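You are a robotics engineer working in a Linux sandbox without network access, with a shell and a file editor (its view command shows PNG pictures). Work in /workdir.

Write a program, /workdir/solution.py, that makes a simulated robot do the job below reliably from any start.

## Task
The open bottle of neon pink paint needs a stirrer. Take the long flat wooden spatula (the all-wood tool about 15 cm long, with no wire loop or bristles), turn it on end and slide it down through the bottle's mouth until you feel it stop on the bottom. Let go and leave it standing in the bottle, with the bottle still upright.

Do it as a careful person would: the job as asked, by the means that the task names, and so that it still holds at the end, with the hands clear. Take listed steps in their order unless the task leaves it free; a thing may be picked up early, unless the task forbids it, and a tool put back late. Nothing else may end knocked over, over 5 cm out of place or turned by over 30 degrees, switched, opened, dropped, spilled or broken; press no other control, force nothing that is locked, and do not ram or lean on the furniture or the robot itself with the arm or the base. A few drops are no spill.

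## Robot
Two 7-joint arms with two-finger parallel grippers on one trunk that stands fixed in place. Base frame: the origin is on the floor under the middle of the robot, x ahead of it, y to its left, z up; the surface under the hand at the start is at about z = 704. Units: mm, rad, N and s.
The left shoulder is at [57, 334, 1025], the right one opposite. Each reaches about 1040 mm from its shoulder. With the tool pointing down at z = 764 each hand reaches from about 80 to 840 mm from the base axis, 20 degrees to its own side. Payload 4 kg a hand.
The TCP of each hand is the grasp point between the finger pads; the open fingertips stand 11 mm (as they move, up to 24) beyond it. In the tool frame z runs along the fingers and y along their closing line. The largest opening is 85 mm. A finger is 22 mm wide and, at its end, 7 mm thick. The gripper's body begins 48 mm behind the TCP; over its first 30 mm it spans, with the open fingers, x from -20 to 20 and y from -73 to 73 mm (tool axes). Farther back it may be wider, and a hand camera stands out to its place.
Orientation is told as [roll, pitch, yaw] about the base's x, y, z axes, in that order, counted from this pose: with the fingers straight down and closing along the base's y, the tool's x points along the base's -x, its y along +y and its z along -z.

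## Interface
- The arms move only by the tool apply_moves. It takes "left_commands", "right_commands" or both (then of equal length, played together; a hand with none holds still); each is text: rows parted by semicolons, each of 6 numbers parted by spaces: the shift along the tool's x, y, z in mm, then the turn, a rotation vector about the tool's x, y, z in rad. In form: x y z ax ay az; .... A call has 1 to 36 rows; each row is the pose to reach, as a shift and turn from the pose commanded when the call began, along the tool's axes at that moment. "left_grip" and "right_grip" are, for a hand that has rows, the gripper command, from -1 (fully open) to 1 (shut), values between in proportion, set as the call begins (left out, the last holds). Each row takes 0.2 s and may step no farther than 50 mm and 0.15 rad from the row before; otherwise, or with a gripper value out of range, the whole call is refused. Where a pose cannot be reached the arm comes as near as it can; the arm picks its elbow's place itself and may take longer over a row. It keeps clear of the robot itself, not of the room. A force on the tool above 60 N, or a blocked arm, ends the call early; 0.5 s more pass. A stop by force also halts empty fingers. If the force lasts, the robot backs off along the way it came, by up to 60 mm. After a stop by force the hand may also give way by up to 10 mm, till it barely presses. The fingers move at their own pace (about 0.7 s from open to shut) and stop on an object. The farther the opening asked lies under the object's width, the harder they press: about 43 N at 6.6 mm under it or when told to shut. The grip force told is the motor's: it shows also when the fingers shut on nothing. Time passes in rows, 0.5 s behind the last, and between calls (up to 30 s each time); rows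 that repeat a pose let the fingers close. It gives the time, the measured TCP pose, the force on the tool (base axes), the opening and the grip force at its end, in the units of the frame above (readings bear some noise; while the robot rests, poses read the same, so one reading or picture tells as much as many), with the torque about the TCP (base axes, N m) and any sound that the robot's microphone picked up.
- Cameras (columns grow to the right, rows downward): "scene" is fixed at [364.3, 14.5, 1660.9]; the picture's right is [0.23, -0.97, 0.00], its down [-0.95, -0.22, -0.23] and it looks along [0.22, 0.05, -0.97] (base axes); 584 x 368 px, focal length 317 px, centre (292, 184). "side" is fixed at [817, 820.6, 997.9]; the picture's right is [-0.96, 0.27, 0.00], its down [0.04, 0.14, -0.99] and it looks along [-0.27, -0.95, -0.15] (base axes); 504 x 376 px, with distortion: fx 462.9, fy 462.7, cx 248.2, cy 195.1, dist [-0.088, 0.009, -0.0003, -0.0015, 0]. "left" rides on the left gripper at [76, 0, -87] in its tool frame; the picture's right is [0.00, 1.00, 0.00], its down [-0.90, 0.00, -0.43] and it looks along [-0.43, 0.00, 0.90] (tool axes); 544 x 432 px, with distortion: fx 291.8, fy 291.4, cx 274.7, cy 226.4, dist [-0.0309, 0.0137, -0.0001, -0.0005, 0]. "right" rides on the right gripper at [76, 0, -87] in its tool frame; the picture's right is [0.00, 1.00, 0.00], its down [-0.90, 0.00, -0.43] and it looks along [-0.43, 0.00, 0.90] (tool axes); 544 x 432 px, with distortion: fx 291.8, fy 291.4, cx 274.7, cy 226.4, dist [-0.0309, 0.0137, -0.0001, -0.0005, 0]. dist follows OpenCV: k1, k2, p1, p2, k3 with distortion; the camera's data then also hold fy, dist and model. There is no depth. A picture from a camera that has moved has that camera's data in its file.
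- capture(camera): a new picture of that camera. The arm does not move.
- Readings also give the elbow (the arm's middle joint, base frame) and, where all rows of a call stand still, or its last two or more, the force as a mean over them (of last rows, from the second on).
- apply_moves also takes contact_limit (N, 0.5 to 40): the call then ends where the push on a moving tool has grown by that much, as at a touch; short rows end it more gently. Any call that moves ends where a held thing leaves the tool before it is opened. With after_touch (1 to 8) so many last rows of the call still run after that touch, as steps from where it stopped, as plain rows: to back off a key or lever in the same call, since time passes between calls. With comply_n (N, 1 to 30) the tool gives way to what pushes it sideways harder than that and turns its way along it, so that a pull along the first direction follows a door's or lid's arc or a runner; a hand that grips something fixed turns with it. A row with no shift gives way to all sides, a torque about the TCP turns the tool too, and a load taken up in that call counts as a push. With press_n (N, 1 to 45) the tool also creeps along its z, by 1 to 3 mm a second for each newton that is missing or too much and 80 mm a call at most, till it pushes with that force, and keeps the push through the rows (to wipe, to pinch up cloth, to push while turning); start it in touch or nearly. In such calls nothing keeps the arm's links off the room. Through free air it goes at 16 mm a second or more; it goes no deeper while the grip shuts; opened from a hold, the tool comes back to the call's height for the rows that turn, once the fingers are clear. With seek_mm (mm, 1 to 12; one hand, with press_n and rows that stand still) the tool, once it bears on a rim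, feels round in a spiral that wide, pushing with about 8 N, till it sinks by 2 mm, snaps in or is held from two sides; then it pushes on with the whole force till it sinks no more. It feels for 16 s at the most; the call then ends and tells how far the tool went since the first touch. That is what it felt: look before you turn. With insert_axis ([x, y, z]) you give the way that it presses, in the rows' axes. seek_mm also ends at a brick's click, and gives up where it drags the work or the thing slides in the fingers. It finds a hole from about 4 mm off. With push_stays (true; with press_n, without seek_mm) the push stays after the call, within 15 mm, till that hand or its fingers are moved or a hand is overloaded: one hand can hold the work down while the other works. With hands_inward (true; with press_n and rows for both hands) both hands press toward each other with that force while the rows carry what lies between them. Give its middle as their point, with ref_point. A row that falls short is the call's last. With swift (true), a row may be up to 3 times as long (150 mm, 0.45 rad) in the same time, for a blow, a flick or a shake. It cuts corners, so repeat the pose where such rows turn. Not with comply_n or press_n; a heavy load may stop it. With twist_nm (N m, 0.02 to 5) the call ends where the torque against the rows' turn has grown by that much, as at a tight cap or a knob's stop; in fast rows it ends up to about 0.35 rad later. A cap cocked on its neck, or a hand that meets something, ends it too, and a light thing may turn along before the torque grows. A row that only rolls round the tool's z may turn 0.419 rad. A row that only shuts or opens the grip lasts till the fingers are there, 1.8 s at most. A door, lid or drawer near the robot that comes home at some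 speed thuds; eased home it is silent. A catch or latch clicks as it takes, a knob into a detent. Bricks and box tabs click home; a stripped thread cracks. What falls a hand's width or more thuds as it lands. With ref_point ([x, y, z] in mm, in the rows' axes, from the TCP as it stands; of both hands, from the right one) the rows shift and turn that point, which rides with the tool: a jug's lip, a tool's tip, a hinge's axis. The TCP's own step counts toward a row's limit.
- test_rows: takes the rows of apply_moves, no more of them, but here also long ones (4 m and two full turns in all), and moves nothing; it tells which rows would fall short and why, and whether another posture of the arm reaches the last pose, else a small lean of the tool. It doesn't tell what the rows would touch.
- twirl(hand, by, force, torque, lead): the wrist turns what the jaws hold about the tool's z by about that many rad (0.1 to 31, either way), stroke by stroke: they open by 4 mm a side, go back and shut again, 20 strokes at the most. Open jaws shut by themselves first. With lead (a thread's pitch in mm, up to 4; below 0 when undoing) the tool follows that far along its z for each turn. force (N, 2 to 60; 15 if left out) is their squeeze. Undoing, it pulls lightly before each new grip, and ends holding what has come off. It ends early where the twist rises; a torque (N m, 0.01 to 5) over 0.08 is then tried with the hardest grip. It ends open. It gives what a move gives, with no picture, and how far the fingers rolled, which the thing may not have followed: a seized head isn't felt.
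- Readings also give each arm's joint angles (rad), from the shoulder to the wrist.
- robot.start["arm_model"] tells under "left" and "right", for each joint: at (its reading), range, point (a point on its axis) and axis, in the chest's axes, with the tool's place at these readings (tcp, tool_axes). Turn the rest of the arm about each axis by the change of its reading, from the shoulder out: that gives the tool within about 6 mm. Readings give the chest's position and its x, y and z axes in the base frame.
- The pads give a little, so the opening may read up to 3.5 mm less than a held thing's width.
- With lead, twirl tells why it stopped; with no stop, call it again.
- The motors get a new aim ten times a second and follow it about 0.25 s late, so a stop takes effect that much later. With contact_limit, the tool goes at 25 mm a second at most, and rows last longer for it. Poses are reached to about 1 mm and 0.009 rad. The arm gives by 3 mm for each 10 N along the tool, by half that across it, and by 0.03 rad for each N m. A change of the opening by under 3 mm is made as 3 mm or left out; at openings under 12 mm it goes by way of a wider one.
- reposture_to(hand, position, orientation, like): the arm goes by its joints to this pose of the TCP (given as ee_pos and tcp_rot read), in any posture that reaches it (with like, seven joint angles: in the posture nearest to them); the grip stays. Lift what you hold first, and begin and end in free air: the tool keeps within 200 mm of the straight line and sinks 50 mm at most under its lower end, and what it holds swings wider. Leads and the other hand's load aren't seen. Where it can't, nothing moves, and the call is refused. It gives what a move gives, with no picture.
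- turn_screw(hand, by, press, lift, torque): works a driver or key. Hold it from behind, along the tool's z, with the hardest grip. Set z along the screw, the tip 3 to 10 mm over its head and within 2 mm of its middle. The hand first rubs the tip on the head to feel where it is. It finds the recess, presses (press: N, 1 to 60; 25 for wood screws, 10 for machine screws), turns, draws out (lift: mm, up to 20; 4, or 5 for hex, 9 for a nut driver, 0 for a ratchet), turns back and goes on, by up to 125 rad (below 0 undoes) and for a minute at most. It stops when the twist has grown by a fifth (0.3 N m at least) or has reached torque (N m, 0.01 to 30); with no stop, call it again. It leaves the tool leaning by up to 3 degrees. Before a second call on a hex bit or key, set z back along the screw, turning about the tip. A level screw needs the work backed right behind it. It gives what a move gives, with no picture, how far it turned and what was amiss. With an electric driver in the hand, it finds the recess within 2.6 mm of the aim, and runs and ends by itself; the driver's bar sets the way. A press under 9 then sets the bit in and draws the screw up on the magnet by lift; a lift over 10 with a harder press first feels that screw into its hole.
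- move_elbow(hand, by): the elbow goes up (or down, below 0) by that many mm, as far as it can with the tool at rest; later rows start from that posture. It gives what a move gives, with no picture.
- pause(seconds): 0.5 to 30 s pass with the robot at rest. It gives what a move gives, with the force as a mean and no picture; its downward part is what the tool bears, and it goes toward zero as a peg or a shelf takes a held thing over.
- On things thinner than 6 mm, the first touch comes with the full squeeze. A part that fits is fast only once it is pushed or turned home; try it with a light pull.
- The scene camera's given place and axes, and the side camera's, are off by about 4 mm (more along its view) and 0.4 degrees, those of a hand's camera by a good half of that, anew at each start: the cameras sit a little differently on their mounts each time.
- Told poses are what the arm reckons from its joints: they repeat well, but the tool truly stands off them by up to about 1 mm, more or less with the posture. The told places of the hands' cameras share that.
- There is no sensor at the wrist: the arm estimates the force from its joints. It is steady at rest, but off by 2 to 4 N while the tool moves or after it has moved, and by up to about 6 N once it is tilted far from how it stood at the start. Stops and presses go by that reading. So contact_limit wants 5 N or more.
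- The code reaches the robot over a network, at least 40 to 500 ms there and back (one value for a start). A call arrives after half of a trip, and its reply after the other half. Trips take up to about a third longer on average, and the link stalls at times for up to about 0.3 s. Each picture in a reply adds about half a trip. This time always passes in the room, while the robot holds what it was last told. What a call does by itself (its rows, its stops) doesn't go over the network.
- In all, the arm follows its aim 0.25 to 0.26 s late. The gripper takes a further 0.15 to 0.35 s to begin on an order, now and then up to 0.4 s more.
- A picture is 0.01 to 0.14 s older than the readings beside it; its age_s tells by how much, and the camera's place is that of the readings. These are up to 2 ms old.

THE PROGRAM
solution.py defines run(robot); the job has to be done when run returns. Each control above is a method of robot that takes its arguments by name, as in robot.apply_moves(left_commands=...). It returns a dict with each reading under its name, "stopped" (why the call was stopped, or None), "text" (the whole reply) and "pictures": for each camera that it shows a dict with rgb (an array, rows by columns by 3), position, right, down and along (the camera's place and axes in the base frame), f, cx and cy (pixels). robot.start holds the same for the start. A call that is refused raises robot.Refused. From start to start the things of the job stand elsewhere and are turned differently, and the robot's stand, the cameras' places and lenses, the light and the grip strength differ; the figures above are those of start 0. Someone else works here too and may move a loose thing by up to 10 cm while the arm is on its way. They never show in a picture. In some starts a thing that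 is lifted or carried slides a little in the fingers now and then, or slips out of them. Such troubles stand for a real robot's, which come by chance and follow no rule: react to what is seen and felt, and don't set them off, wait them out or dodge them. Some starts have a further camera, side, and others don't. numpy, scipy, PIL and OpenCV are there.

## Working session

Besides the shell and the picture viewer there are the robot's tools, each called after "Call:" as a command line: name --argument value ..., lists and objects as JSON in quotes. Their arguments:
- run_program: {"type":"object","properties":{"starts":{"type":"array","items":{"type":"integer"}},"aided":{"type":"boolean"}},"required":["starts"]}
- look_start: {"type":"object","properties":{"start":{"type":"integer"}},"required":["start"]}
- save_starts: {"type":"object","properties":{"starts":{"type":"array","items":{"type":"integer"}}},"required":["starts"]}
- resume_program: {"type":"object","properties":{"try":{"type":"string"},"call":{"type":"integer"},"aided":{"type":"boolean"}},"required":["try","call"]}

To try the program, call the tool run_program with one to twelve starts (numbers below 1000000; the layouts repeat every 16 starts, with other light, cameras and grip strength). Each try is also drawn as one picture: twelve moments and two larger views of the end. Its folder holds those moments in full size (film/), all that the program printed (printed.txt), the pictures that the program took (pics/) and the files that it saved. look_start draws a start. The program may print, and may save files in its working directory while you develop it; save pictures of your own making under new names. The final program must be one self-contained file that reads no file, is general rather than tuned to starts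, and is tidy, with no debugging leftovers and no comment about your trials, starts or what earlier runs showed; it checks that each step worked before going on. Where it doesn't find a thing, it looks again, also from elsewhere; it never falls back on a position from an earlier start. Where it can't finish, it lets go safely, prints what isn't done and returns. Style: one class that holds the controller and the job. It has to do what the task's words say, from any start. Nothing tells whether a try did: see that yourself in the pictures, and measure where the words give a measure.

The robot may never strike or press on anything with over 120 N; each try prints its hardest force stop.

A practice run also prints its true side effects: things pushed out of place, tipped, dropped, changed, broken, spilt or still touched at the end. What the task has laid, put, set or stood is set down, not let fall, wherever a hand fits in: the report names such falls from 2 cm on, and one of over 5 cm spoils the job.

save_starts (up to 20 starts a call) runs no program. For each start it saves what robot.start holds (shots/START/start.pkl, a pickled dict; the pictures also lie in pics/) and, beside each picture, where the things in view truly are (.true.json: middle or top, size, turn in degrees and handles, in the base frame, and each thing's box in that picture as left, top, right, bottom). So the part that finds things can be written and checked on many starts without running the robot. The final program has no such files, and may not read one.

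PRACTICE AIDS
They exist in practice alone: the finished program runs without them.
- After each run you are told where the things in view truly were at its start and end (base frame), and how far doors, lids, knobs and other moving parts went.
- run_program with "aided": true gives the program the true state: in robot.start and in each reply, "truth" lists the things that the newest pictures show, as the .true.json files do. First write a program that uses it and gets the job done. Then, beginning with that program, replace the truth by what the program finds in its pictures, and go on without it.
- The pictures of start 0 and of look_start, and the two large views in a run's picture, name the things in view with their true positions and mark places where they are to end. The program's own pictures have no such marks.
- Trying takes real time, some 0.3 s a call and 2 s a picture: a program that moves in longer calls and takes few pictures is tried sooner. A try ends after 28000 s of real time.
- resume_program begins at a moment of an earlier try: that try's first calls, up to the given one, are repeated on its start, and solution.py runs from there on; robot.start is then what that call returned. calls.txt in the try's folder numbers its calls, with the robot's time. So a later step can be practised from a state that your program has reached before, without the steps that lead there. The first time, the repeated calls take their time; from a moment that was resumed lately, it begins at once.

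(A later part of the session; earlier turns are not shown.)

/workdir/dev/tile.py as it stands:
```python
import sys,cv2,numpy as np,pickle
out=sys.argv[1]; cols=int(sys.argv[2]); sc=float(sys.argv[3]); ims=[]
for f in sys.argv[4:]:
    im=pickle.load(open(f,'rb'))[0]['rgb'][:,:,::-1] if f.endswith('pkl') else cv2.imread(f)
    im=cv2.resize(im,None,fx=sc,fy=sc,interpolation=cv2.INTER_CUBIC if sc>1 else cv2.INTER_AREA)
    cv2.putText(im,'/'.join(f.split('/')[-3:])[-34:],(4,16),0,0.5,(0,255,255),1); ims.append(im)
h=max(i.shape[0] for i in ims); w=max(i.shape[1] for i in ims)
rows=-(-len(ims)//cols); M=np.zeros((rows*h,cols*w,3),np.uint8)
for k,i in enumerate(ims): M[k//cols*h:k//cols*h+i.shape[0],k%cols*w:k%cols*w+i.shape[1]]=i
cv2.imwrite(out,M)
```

Call:
resume_program --try "003_start2" --call 15 --aided true

```text
start 2: the program ran to its end; ended at 70 s after 17 calls; force stops 0; side effects: none; picture: runs/004_start2/film.png
truly, at the start (base frame, mm): wooden modelling spatula middle [757.0, 109.0, 783.0], turned 171.0 degrees; pink paint top [482.0, -114.0, 708.0], turned 99.0 degrees; neon pink paint bottle middle [482.0, -114.0, 766.0], turned 99.0 degrees; white tissue ball middle [645.0, -292.0, 770.0], turned -90.0 degrees; lime pencil middle [715.0, -210.0, 803.0], turned 0.0 degrees; blue paint tube middle [640.0, -356.0, 813.0], turned -98.0 degrees; black pastel box middle [698.0, -263.0, 770.0], turned -78.0 degrees; glue cap middle [748.0, -268.0, 825.0], turned -90.0 degrees; dark purple paint cap middle [735.0, -330.0, 845.0], turned -90.0 degrees; neon yellow paint cap middle [672.0, -417.0, 854.0], turned -90.0 degrees; blue tube's cap middle [640.0, -356.0, 752.0], turned -98.0 degrees; small glue bottle middle [748.0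, -268.0, 782.0], turned -90.0 degrees; dark purple paint bottle middle [735.0, -330.0, 794.0], turned -90.0 degrees; neon pink paint cap middle [400.0, -280.0, 715.0], turned -90.0 degrees; neon yellow paint bottle middle [672.0, -417.0, 800.0], turned -90.0 degrees; purple paint caddy middle [714.0, -361.0, 768.0], turned -90.0 degrees
truly, at the end (base frame, mm): wooden modelling spatula middle [476.0, -118.0, 782.0], turned -150.0 degrees; pink paint top [482.0, -114.0, 708.0], turned 100.0 degrees; neon pink paint bottle middle [482.0, -114.0, 766.0], turned 100.0 degrees; crimson paint cap middle [640.0, -493.0, 894.0], turned -90.0 degrees; neon pink paint cap middle [400.0, -280.0, 715.0], turned -90.0 degrees; neon yellow paint cap middle [672.0, -417.0, 854.0], turned -90.0 degrees; blue paint tube middle [640.0, -356.0, 813.0], turned -98.0 degrees; crimson paint bottle middle [640.0, -493.0, 821.0], turned -90.0 degrees; fixative spray button middle [712.0, -494.0, 902.0], slid to -0.0 (shut 0.0, open 3.0); neon yellow paint bottle middle [672.0, -417.0, 800.0], turned -90.0 degrees; blue tube's cap middle [640.0, -356.0, 752.0], turned -98.0 degrees; lime pencil middle [715.0, -210.0, 803.0], turned 0.0 degrees; white tissue ball middle [645.0, -292.0, 770.0], turned -90.0 degrees; dark purple paint cap middle [735.0, -330.0, 845.0], turned -90.0 degrees; black pastel box middle [698.0, -263.0, 770.0], turned -78.0 degrees; fixative spray middle [712.0, -494.0, 814.0], turned -98.0 degrees
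truly, parts that move: turntable plate turns from 0 (shut) to 360 (open) degrees: -0 at the start, -0.9 to 0.7 on the way, 0.7 at the end; fixative spray button slides from 0 (shut) to 3 (open) mm: -0 at the start, -0 to -0 on the way, -0 at the end
_joint angles', 'left_elbow', 'right_ee_pos', 'right_tcp_rot', 'right_ft_force', 'right_ft_torque', 'right_opening', 'right_grasp_force', 'right_joint angles', 'right_elbow', 'chest position', 'chest axes', 'taken', 'truth', 'pictures', 'arm_model'])
move t 37.1 right [399.5, -400.4, 999.8] [0.002, -0.002, 0.0] F [2.7, 0.2, 0.4] T [0.0, 0.39, -0.02] open 85.0 0.0 stop None []
move t 43.0 left [410.9, -39.6, 1002.4] [0.0, -0.784, -0.817] F [1.2, 0.8, -0.5] T [-0.08, 0.1, -0.28] open 11.9 19.5 stop None []
[0.956, 0.154, 0.173, 2.19, -1.223, 0.045, -1.913] [102.0, 280.1, 1440.3]
move t 45.8 left [468.0, -97.9, 992.4] [0.0, -0.785, -0.808] F [1.6, -1.8, -0.9] T [0.05, 0.03, -0.11] open 11.9 19.7 stop None []
move t 49.4 left [467.0, -98.4, 952.4] [0.0, -0.789, -0.817] F [1.9, -0.2, -0.7] T [0.03, 0.16, -0.24] open 11.9 19.7 stop None []
move t 54.6 left [466.9, -98.4, 871.3] [-0.002, -0.789, -0.808] F [2.0, 0.1, -1.0] T [-0.01, 0.07, -0.29] open 11.9 20.0 stop None []
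move t 60.5 left [467.2, -98.5, 857.4] [0.004, -0.787, -0.812] F [1.3, -0.7, 0.8] T [-0.05, 0.08, -0.09] open 11.9 20.4 stop stopped in row 20 (left hand): the force on the tool changed by as much as was asked; the commanded pose now lies on the row's line, as far along as the tool got []
time: 60.5
left_ee_pos: [467.2, -98.5, 857.4]
left_tcp_rot: [0.004, -0.787, -0.812]
left_ft_force: [1.3, -0.7, 0.8]
left_ft_torque: [-0.05, 0.08, -0.09]
left_opening: 11.9
left_grasp_force: 20.4
left_joint angles: [0.332, 0.766, -0.691, 2.091, -0.719, -0.562, -2.204]
left_elbow: [335.0, 242.8, 1331.0]
right_ee_pos: [400.0, -399.9, 999.7]
right_tcp_rot: [0.0, 0.0, 0.0]
right_ft_force: [2.2, 0.4, -0.1]
right_ft_torque: [-0.06, 0.3, -0.13]
right_opening: 85.0
right_grasp_force: 0.0
right_joint angles: [-1.131, 0.367, -1.218, 1.831, 0.367, 1.204, 2.941]
right_elbow: [113.0, -465.0, 1419.9]
left joints allow a turn about the tool's z of: [6.283, -2.269]
chest position: [0.0, 0.0, 1024.7]
chest axes: [[1.0, 0.0, 0.0], [0.0, 1.0, 0.0], [0.0, 0.0, 1.0]]
stopped in row 20 (left hand): the force on the tool changed by as much as was asked; the commanded pose now lies on the row's line, as far along as the tool got
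tip [ 482.67582839 -114.12331464  709.24331855]
move t 65.0 left [467.2, -98.6, 857.4] [0.005, -0.787, -0.813] F [1.1, -0.8, 0.2] T [-0.02, 0.09, -0.07] open 39.9 0.1 stop None []
move t 67.7 left [428.0, -56.8, 934.0] [-0.002, -0.784, -0.81] F [0.7, -2.6, -0.6] T [0.29, -0.09, 0.02] open 39.9 0.0 stop None []
```

```bash
cd /workdir; python3 dev/tile.py dev/t.png 3 1.1 runs/004_start2/a?.pkl; ls runs
```

```text
002_start2
003_start2
004_start2
```

View /workdir/dev/t.png

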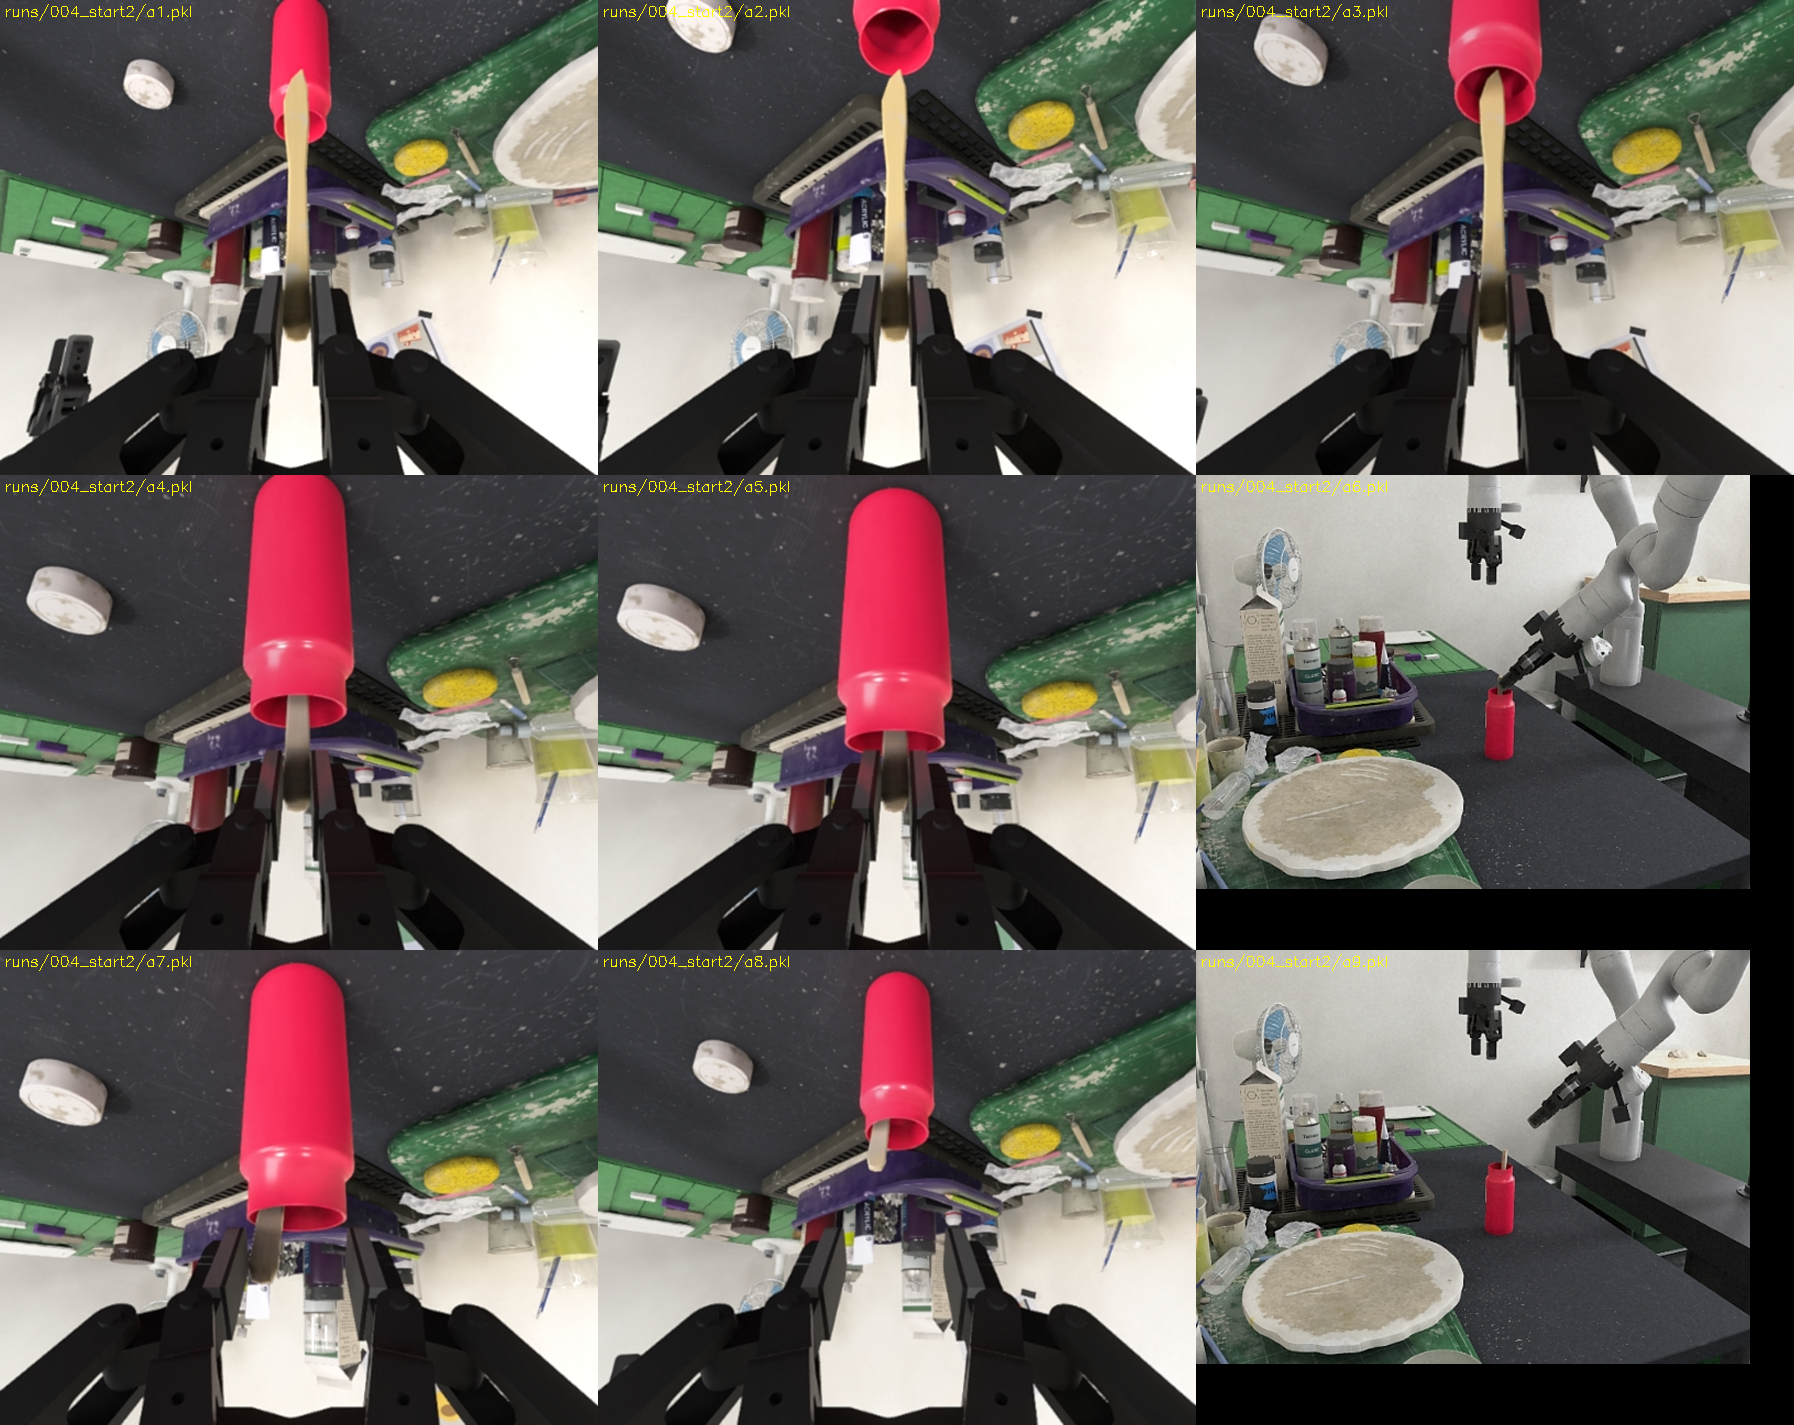

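Call:
save_starts --starts '[16,17,18,19,20,21,22,23,24,25,26,27,28,29,30,31,32,33,34,35]'

```text
shots/16: start.pkl, pics/000_scene.true.json, pics/000_right.true.json, pics/000_left.true.json, pics/000_side.true.json
shots/17: start.pkl, pics/000_scene.true.json, pics/000_right.true.json, pics/000_left.true.json, pics/000_side.true.json
shots/18: start.pkl, pics/000_scene.true.json, pics/000_right.true.json, pics/000_left.true.json, pics/000_side.true.json
shots/19: start.pkl, pics/000_scene.true.json, pics/000_right.true.json, pics/000_left.true.json, pics/000_side.true.json
shots/20: start.pkl, pics/000_scene.true.json, pics/000_right.true.json, pics/000_left.true.json, pics/000_side.true.json
shots/21: start.pkl, pics/000_scene.true.json, pics/000_right.true.json, pics/000_left.true.json, pics/000_side.true.json
shots/22: start.pkl, pics/000_scene.true.json, pics/000_right.true.json, pics/000_left.true.json, pics/000_side.true.json
shots/23: start.pkl, pics/000_scene.true.json, pics/000_right.true.json, pics/000_left.true.json, pics/000_side.true.json
shots/24: start.pkl, pics/000_scene.true.json, pics/000_right.true.json, pics/000_left.true.json, pics/000_side.true.json
shots/25: start.pkl, pics/000_scene.true.json, pics/000_right.true.json, pics/000_left.true.json, pics/000_side.true.json
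shots/26: start.pkl, pics/000_scene.true.json, pics/000_right.true.json, pics/000_left.true.json, pics/000_side.true.json
shots/27: start.pkl, pics/000_scene.true.json, pics/000_right.true.json, pics/000_left.true.json, pics/000_side.true.json
shots/28: start.pkl, pics/000_scene.true.json, pics/000_right.true.json, pics/000_left.true.json, pics/000_side.true.json
shots/29: start.pkl, pics/000_scene.true.json, pics/000_right.true.json, pics/000_left.true.json, pics/000_side.true.json
shots/30: start.pkl, pics/000_scene.true.json, pics/000_right.true.json, pics/000_left.true.json, pics/000_side.true.json
shots/31: start.pkl, pics/000_scene.true.json, pics/000_right.true.json, pics/000_left.true.json, pics/000_side.true.json
shots/32: start.pkl, pics/000_scene.true.json, pics/000_right.true.json, pics/000_left.true.json, pics/000_side.true.json
shots/33: start.pkl, pics/000_scene.true.json, pics/000_right.true.json, pics/000_left.true.json, pics/000_side.true.json
shots/34: start.pkl, pics/000_scene.true.json, pics/000_right.true.json, pics/000_left.true.json, pics/000_side.true.json
shots/35: start.pkl, pics/000_scene.true.json, pics/000_right.true.json, pics/000_left.true.json, pics/000_side.true.json
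```

Call:
save_starts --starts '[36,37,38,39,40,41,42,43,44,45,46,47,48,49,50,51,52,53,54,55]'

```text
shots/36: start.pkl, pics/000_scene.true.json, pics/000_right.true.json, pics/000_left.true.json, pics/000_side.true.json
shots/37: start.pkl, pics/000_scene.true.json, pics/000_right.true.json, pics/000_left.true.json, pics/000_side.true.json
shots/38: start.pkl, pics/000_scene.true.json, pics/000_right.true.json, pics/000_left.true.json, pics/000_side.true.json
shots/39: start.pkl, pics/000_scene.true.json, pics/000_right.true.json, pics/000_left.true.json, pics/000_side.true.json
shots/40: start.pkl, pics/000_scene.true.json, pics/000_right.true.json, pics/000_left.true.json, pics/000_side.true.json
shots/41: start.pkl, pics/000_scene.true.json, pics/000_right.true.json, pics/000_left.true.json, pics/000_side.true.json
shots/42: start.pkl, pics/000_scene.true.json, pics/000_right.true.json, pics/000_left.true.json, pics/000_side.true.json
shots/43: start.pkl, pics/000_scene.true.json, pics/000_right.true.json, pics/000_left.true.json, pics/000_side.true.json
shots/44: start.pkl, pics/000_scene.true.json, pics/000_right.true.json, pics/000_left.true.json, pics/000_side.true.json
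shots/45: start.pkl, pics/000_scene.true.json, pics/000_right.true.json, pics/000_left.true.json, pics/000_side.true.json
shots/46: start.pkl, pics/000_scene.true.json, pics/000_right.true.json, pics/000_left.true.json, pics/000_side.true.json
shots/47: start.pkl, pics/000_scene.true.json, pics/000_right.true.json, pics/000_left.true.json, pics/000_side.true.json
shots/48: start.pkl, pics/000_scene.true.json, pics/000_right.true.json, pics/000_left.true.json, pics/000_side.true.json
shots/49: start.pkl, pics/000_scene.true.json, pics/000_right.true.json, pics/000_left.true.json, pics/000_side.true.json
shots/50: start.pkl, pics/000_scene.true.json, pics/000_right.true.json, pics/000_left.true.json, pics/000_side.true.json
shots/51: start.pkl, pics/000_scene.true.json, pics/000_right.true.json, pics/000_left.true.json, pics/000_side.true.json
shots/52: start.pkl, pics/000_scene.true.json, pics/000_right.true.json, pics/000_left.true.json, pics/000_side.true.json
shots/53: start.pkl, pics/000_scene.true.json, pics/000_right.true.json, pics/000_left.true.json, pics/000_side.true.json
shots/54: start.pkl, pics/000_scene.true.json, pics/000_right.true.json, pics/000_left.true.json, pics/000_side.true.json
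shots/55: start.pkl, pics/000_scene.true.json, pics/000_right.true.json, pics/000_left.true.json, pics/000_side.true.json
```

```bash
cd /workdir; cat > dev/vision.py <<'E'
import cv2
import numpy as np
from scipy.ndimage import map_coordinates
from scipy.optimize import minimize

UP = np.array([0.0, 0.0, 1.0])
TABLE_Z = 704.0
PLATE_HEIGHT, PLATE_RADIUS = 76.0, 140.0
BOTTLE_BODY = [(0.0, 24.0), (3.0, 26.0), (98.0, 26.0), (106.0, 21.5)]
BOTTLE_NECK = [(106.0, 21.5), (125.0, 21.5)]
LENGTH, THICKNESS = 149.0, 5.0
HALF_WIDTHS = [(0, 1.5), (1.5, 3.8), (7.5, 6.0), (44, 4.9), (80, 4.3), (110, 6.2), (124, 6.7), (140, 3.8), (149, 0.3)]


def unit(v):
    return v / np.linalg.norm(v)


def level(heading):
    return np.array([np.cos(heading), np.sin(heading), 0.0])


def lens(pic):
    matrix = np.array([[pic["f"], 0, pic["cx"]], [0, pic.get("fy", pic["f"]), pic["cy"]], [0, 0, 1.0]])
    return matrix, np.array(pic.get("dist", np.zeros(5)), float), np.array([pic["right"], pic["down"], pic["along"]])


def project(pic, points):
    matrix, (k1, k2, p1, p2, k3), axes = lens(pic)
    local = (points - pic["position"]) @ axes.T
    depth = np.maximum(local[..., 2], 1.0)
    x, y = np.clip(local[..., 0] / depth, -1.5, 1.5), np.clip(local[..., 1] / depth, -1.5, 1.5)
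    r2 = x * x + y * y
    gain = 1 + r2 * (k1 + r2 * (k2 + r2 * k3))
    u = x * gain + 2 * p1 * x * y + p2 * (r2 + 2 * x * x)
    v = y * gain + p1 * (r2 + 2 * y * y) + 2 * p2 * x * y
    return np.stack([u * matrix[0, 0] + matrix[0, 2], v * matrix[1, 1] + matrix[1, 2]], -1)


def sight_line(pic, pixel):
    matrix, dist, axes = lens(pic)
    x, y = cv2.undistortPoints(np.array([[pixel]], float), matrix, dist).ravel()
    return np.array([x, y, 1.0]) @ axes


def slide_to_height(pic, point, z):
    ray = point - pic["position"]
    return pic["position"] + ray * (z - pic["position"][2]) / ray[2]


def sample(image, pixels, outside=0.0):
    return map_coordinates(image, [pixels[..., 1], pixels[..., 0]], order=1, cval=outside)


def level_grid(centre, reach, pitch, heading=0.0):
    steps = np.arange(-reach, reach + pitch / 2, pitch)
    return centre + steps[None, :, None] * level(heading) + steps[:, None, None] * level(heading + np.pi / 2)


def channels(pic):
    return cv2.split(cv2.GaussianBlur(pic["rgb"].astype(np.float32), (0, 0), 0.7))


def woodiness(pic):
    r, g, b = channels(pic)
    return (np.minimum(r, g) - b - np.maximum(g - r, 0) - np.maximum(r - 1.45 * g, 0)) / (r + g + b + 60)


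def pinkness(pic):
    r, g, b = channels(pic)
    hue = (r - g) / (r + 25) - 0.8 * np.maximum(g - b, 0) / (r + 25) - 1.5 * np.maximum(b - 0.35 * r - 0.65 * g - 15, 0) / (r + 25)
    return np.clip((hue - 0.15) / 0.25, 0, 1)


def find_plate(pic):
    r, g, b = channels(pic)
    grey = (r + g + b) / 3
    pale = (np.minimum(np.minimum(r, g), b) > 0.45 * np.percentile(grey, 97)) & (g - r < 0.15 * g)
    pitch = 5.0
    grid = level_grid(np.array([750.0, 50.0, TABLE_Z + PLATE_HEIGHT]), 600, pitch)
    pixels = project(pic, grid)
    seen = sample(np.ones_like(r), pixels)
    wood = woodiness(pic)
    radius = np.hypot(*np.mgrid[-40:41, -40:41]) * pitch

    def mean(image, inner, outer):
        ring = ((radius >= inner) & (radius < outer)).astype(np.float32)
        return cv2.filter2D(sample(image, pixels), -1, ring) / (cv2.filter2D(seen, -1, ring) + 0.05 * ring.sum())

    pale = pale.astype(np.float32)
    score = (np.minimum(mean(pale, 0, PLATE_RADIUS), mean(pale, PLATE_RADIUS - 20, PLATE_RADIUS))
             - mean(pale, PLATE_RADIUS, PLATE_RADIUS + 20) + 3 * (mean(wood * pale, 0, 100) - mean(wood * pale, PLATE_RADIUS - 12, PLATE_RADIUS)))
    best = np.unravel_index(np.argmax(score), score.shape)
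    return grid[best], score[best]


def bottle_outline(pic, foot, shape, zoom=1):
    mask = np.zeros(shape, np.uint8)
    circle = np.array([level(a) for a in np.linspace(0, 2 * np.pi, 32, endpoint=False)])
    for part in (BOTTLE_BODY, BOTTLE_NECK):
        rings = np.vstack([foot + height * UP + radius * circle for height, radius in part])
        cv2.fillConvexPoly(mask, cv2.convexHull(np.int32(project(pic, rings) * 16)), 1, shift=4)
    return mask > 0


def find_bottles(pic):
    pink = pinkness(pic)
    count, labels, stats, centres = cv2.connectedComponentsWithStats(
        cv2.morphologyEx((pink > 0.5).astype(np.uint8), cv2.MORPH_CLOSE, np.ones((5, 5))))
    found = []
    for label in 1 + np.argsort(-stats[1:, cv2.CC_STAT_AREA])[:4]:
        ray = sight_line(pic, centres[label])
        if stats[label, cv2.CC_STAT_AREA] < 80 or ray[2] > -0.05:
            continue
        start = slide_to_height(pic, pic["position"] + ray, TABLE_Z + 70)[:2]
        blob = pink * cv2.dilate((labels == label).astype(np.uint8), np.ones((5, 5)))

        def mismatch(xy):
            mask = bottle_outline(pic, np.append(xy, TABLE_Z), pink.shape)
            common = blob[mask].sum()
            return -common / (blob.sum() + mask.sum() - common)

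        fit = minimize(mismatch, start, method="Nelder-Mead",
                       options={"initial_simplex": start + [[-8, -8], [14, 0], [0, 14]], "xatol": 0.2, "fatol": 1e-3})
        found.append((-fit.fun, np.append(fit.x, TABLE_Z), np.percentile(pic["rgb"][labels == label][:, 0], 80)))
    return found


def spot_sticks(pic, centre, reach, count=4):
    pitch = 2.0
    wood = woodiness(pic)
    found = []
    for heading in np.radians(np.arange(0, 180, 4)):
        grid = level_grid(centre, reach, pitch, heading)
        view = cv2.blur(sample(wood, project(pic, grid)), (3, 3))
        ridge = view - np.maximum(np.roll(view, 6, 0), np.roll(view, -6, 0))
        piece = cv2.blur(np.clip(ridge, -0.02, 0.06), (13, 1))
        pieces = np.array([np.roll(piece, shift, 1) for shift in (-26, -13, 0, 13, 26)])
        beyond = np.maximum(np.roll(piece, 47, 1), np.roll(piece, -47, 1))
        score = 0.5 * (pieces.min(0) + pieces.mean(0)) - 0.3 * np.maximum(beyond, 0)
        for _ in range(2):
            row, col = np.unravel_index(np.argmax(score), score.shape)
            found.append((score[row, col], grid[row, col], heading))
            score[max(row - 15, 0):row + 15, max(col - 40, 0):col + 40] = -1
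    best = []
    for stick in sorted(found, key=lambda s: -s[0]):
        if len(best) < count and all(np.linalg.norm(stick[1] - other[1]) > 50 for other in best):
            best.append(stick)
    return best
E
cat > dev/truth.py <<'E'
import json,glob,pickle,numpy as np
def truth(s):
    T={}
    for f in glob.glob(f'shots/{s}/pics/*.true.json'):
        for o in json.load(open(f))['things']: T[o['name']]=o
    return T
def start(s): return pickle.load(open(f'shots/{s}/start.pkl','rb'))
E
cat > dev/t1.py <<'E'
import sys,time; sys.path.insert(0,'dev')
from vision import *; from truth import *
np.set_printoptions(precision=1,suppress=True)
for s in range(56):
    pic=start(s)['pictures']['scene']; T=truth(s); t0=time.time()
    pl,sc=find_plate(pic)
    bs=find_bottles(pic); b=np.array(T['pink paint']['top'][:2])
    sp=T['wooden modelling spatula']
    st=spot_sticks(pic,pl+[0,0,3],300)
    print(s,'pl',pl[:2],'%.2f'%sc,'| b',' '.join('%.2f/%d/%.0f'%(q,r,np.linalg.norm(p[:2]-b)) for q,p,r in bs),'| sp',' '.join('%.3f/%.0f/%.0f'%(q,np.linalg.norm(p-sp['centre']),(np.degrees(h)-sp['yaw']+90)%180-90) for q,p,h in st[:3]),'%.1fs'%(time.time()-t0), '' if 'side' in start(s)['pictures'] else 'noside')
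E
python3 dev/t1.py
```

```text
0 pl [825. 145.] 0.87 | b 0.80/224/3 | sp 0.043/150/-63 0.029/5/1 0.023/272/-55 0.6s 
1 pl [825. 195.] 0.89 | b 0.90/216/1 0.83/112/511 | sp 0.052/283/-19 0.042/155/-31 0.037/2/1 0.4s 
2 pl [780. 100.] 0.91 | b 0.87/206/3 0.55/91/402 | sp 0.044/182/1 0.034/5/1 0.034/317/13 0.4s 
3 pl [775. 195.] 0.87 | b 0.86/231/7 | sp 0.052/240/-46 0.038/5/-2 0.034/372/-42 0.4s 
4 pl [825. 195.] 0.87 | b 0.88/210/4 0.45/110/553 | sp 0.051/228/5 0.037/8/1 0.026/374/21 0.3s 
5 pl [780. 145.] 0.86 | b 0.87/197/6 | sp 0.036/9/1 0.024/187/65 0.016/230/45 0.3s 
6 pl [880.  95.] 0.91 | b 0.58/100/504 0.85/174/2 | sp 0.048/171/-40 0.037/13/0 0.030/329/-24 0.3s 
7 pl [830. 140.] 0.90 | b 0.63/92/518 0.89/194/8 | sp 0.046/234/-6 0.035/9/2 0.029/349/2 0.3s 
8 pl [830.  90.] 0.81 | b 0.57/94/397 0.83/166/5 | sp 0.035/4/4 0.030/304/52 0.017/181/44 0.3s 
9 pl [780. 135.] 0.91 | b 0.87/209/9 | sp 0.052/160/-26 0.044/296/-22 0.038/14/2 0.3s 
10 pl [825. 195.] 0.84 | b 0.86/200/2 | sp 0.047/245/75 0.037/3/3 0.027/375/-89 0.3s 
11 pl [780. 150.] 0.89 | b 0.81/192/8 0.82/80/467 | sp 0.052/233/46 0.033/379/62 0.028/10/2 0.4s 
12 pl [820. 150.] 0.87 | b 0.88/186/7 | sp 0.053/140/27 0.035/1/3 0.025/263/-77 0.4s 
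13 pl [880. 100.] 0.90 | b 0.92/158/4 0.50/75/632 | sp 0.058/195/-81 0.050/9/-1 0.019/311/-73 0.3s 
14 pl [820.  95.] 0.86 | b 0.86/196/6 | sp 0.053/91/46 0.040/10/2 0.028/217/50 0.3s 
15 pl [835. 200.] 0.86 | b 0.84/220/7 | sp 0.046/185/-18 0.032/7/2 0.020/341/58 0.3s 
16 pl [835. 145.] 0.93 | b 0.83/143/8 0.50/87/576 | sp 0.042/131/-59 0.031/7/1 0.028/417/89 0.3s 
17 pl [830. 195.] 0.87 | b 0.88/199/0 0.09/45/430 | sp 0.046/286/-19 0.045/150/-27 0.037/1/1 0.4s 
18 pl [780.  95.] 0.90 | b 0.76/193/3 0.49/76/406 | sp 0.047/187/1 0.034/3/1 0.031/324/17 0.3s 
19 pl [780. 195.] 0.96 | b 0.87/218/5 | sp 0.047/238/-49 0.033/11/3 0.031/393/-33 0.3s 
20 pl [830. 190.] 0.87 | b 0.87/202/11 0.41/110/557 | sp 0.040/228/5 0.034/7/1 0.014/250/-3 0.3s 
21 pl [780. 150.] 0.88 | b 0.84/204/4 0.53/94/365 0.11/48/183 | sp 0.051/180/65 0.038/7/1 0.029/284/69 0.3s 
22 pl [870. 100.] 0.86 | b 0.81/203/6 0.50/114/512 0.13/47/342 0.06/215/251 | sp 0.037/153/-36 0.035/6/0 0.023/242/20 0.4s 
23 pl [825. 150.] 0.84 | b 0.87/215/2 0.06/236/310 | sp 0.048/233/-6 0.029/6/2 0.024/293/-90 0.4s 
24 pl [835.  95.] 0.85 | b 0.87/216/8 0.23/93/430 0.09/30/270 | sp 0.050/175/40 0.037/309/-56 0.033/18/0 0.4s 
25 pl [785. 150.] 0.89 | b 0.91/175/7 0.37/79/544 | sp 0.049/137/-26 0.034/390/-66 0.032/14/2 0.3s 
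26 pl [820. 195.] 0.86 | b 0.79/199/3 0.54/109/378 | sp 0.053/369/87 0.040/249/75 0.029/10/3 0.4s 
27 pl [775. 145.] 0.92 | b 0.84/184/6 | sp 0.041/241/46 0.030/387/62 0.026/2/2 0.4s 
28 pl [825. 150.] 0.93 | b 0.81/188/6 0.49/90/528 | sp 0.045/269/35 0.038/132/23 0.036/257/-73 0.4s 
29 pl [880. 100.] 0.86 | b 0.84/225/6 | sp 0.044/202/-81 0.035/265/7 0.024/11/-1 0.4s 
30 pl [825. 100.] 0.87 | b 0.85/249/2 0.53/67/591 | sp 0.051/91/42 0.035/7/2 0.031/294/-50 0.4s 
31 pl [825. 200.] 0.90 | b 0.84/192/5 0.12/159/592 | sp 0.047/182/-18 0.035/5/2 0.030/243/62 0.4s 
32 pl [830. 150.] 0.85 | b 0.85/220/5 0.39/44/504 | sp 0.049/131/-59 0.038/3/1 0.028/259/-51 0.4s 
33 pl [820. 200.] 0.58 | b 0.87/240/0 | sp 0.052/140/-31 0.038/6/1 0.032/266/-23 0.4s 
34 pl [780.  95.] 0.91 | b 0.87/169/1 0.46/82/412 | sp 0.055/186/1 0.037/4/1 0.036/324/13 0.3s 
35 pl [780. 200.] 0.88 | b 0.88/191/6 0.47/98/466 | sp 0.050/231/-46 0.048/384/-38 0.034/4/2 0.3s 
36 pl [825. 200.] 0.92 | b 0.89/189/4 0.56/95/550 | sp 0.048/213/9 0.036/5/1 0.012/251/9 0.3s 
37 pl [785. 150.] 0.83 | b 0.90/207/7 0.74/114/376 | sp 0.032/308/73 0.031/8/1 0.016/163/49 0.3s 
38 pl [875. 100.] 0.89 | b 0.56/113/490 0.87/193/2 | sp 0.046/171/-40 0.033/8/0 0.032/320/-28 0.4s 
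39 pl [825. 140.] 0.92 | b 0.82/211/10 | sp 0.052/239/-6 0.031/8/2 0.028/246/70 0.3s 
40 pl [825.  90.] 0.88 | b 0.53/98/405 0.84/187/8 | sp 0.036/178/44 0.036/6/0 0.032/285/40 0.3s 
41 pl [770. 150.] 0.91 | b 0.80/201/6 0.43/85/528 | sp 0.048/151/-30 0.030/283/-22 0.027/216/50 0.4s 
42 pl [825. 200.] 0.88 | b 0.88/219/7 0.62/116/387 | sp 0.042/238/75 0.032/11/-1 0.026/370/-89 0.4s 
43 pl [775. 150.] 0.88 | b 0.83/206/8 | sp 0.043/234/46 0.031/381/62 0.028/2/2 0.3s 
44 pl [815. 145.] 0.88 | b 0.88/221/4 | sp 0.050/275/35 0.043/152/23 0.035/241/-73 0.3s 
45 pl [880.  95.] 0.85 | b 0.73/94/638 0.81/175/4 | sp 0.046/204/-81 0.028/7/-1 0.025/274/-1 0.3s 
46 pl [825.  95.] 0.90 | b 0.79/120/611 0.90/216/5 | sp 0.051/96/46 0.044/223/50 0.043/8/2 0.3s 
47 pl [835. 205.] 0.88 | b 0.81/198/7 0.50/94/564 | sp 0.047/174/-18 0.032/8/2 0.028/320/-2 0.3s 
48 pl [825. 140.] 0.89 | b 0.81/227/4 | sp 0.045/146/-63 0.030/6/1 0.026/299/-43 0.3s 
49 pl [825. 200.] 0.88 | b 0.90/188/6 | sp 0.047/152/-27 0.039/4/1 0.037/284/-19 0.4s 
50 pl [770.  95.] 0.84 | b 0.88/192/2 0.88/79/422 0.44/48/344 | sp 0.059/185/1 0.036/11/1 0.031/298/5 0.4s 
51 pl [775. 205.] 0.86 | b 0.79/226/6 | sp 0.042/236/-50 0.028/8/-2 0.025/385/-34 0.3s 
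52 pl [820. 190.] 0.89 | b 0.53/94/543 0.87/180/8 | sp 0.048/234/5 0.037/13/1 0.023/354/13 0.3s 
53 pl [780. 150.] 0.89 | b 0.89/204/1 0.44/111/362 0.13/214/221 | sp 0.038/5/1 0.034/291/61 0.031/181/65 0.4s 
54 pl [875. 105.] 0.90 | b 0.89/177/8 | sp 0.038/16/4 0.030/176/-36 0.023/131/48 0.4s 
55 pl [820. 150.] 0.95 | b 0.89/209/6 0.52/89/474 | sp 0.051/329/-42 0.047/231/-6 0.036/5/2 0.4s 
```

```bash
cd /workdir; cat > dev/t2.py <<'E'
import sys,time; sys.path.insert(0,'dev')
from vision import *; from truth import *
rows=[]
for grp in((0,13,29),(41,33,46)):
  a=[];b=[]
  for s in grp:
    pic=start(s)['pictures']['scene']; pl,sc=find_plate(pic)
    px=project(pic,level_grid(pl,300,1.0,np.pi/2))
    a.append(np.dstack([sample(pic['rgb'][:,:,c].astype(float),px) for c in (2,1,0)]).astype(np.uint8))
    w=sample(woodiness(pic),px); b.append(cv2.applyColorMap(np.uint8(np.clip(w/0.2,0,1)*255),cv2.COLORMAP_TURBO))
  rows+= [np.hstack(a)[100:520],np.hstack(b)[100:520]]
cv2.imwrite('dev/t.png',np.vstack(rows))
E
python3 dev/t2.py
```

```text
(no output)
```

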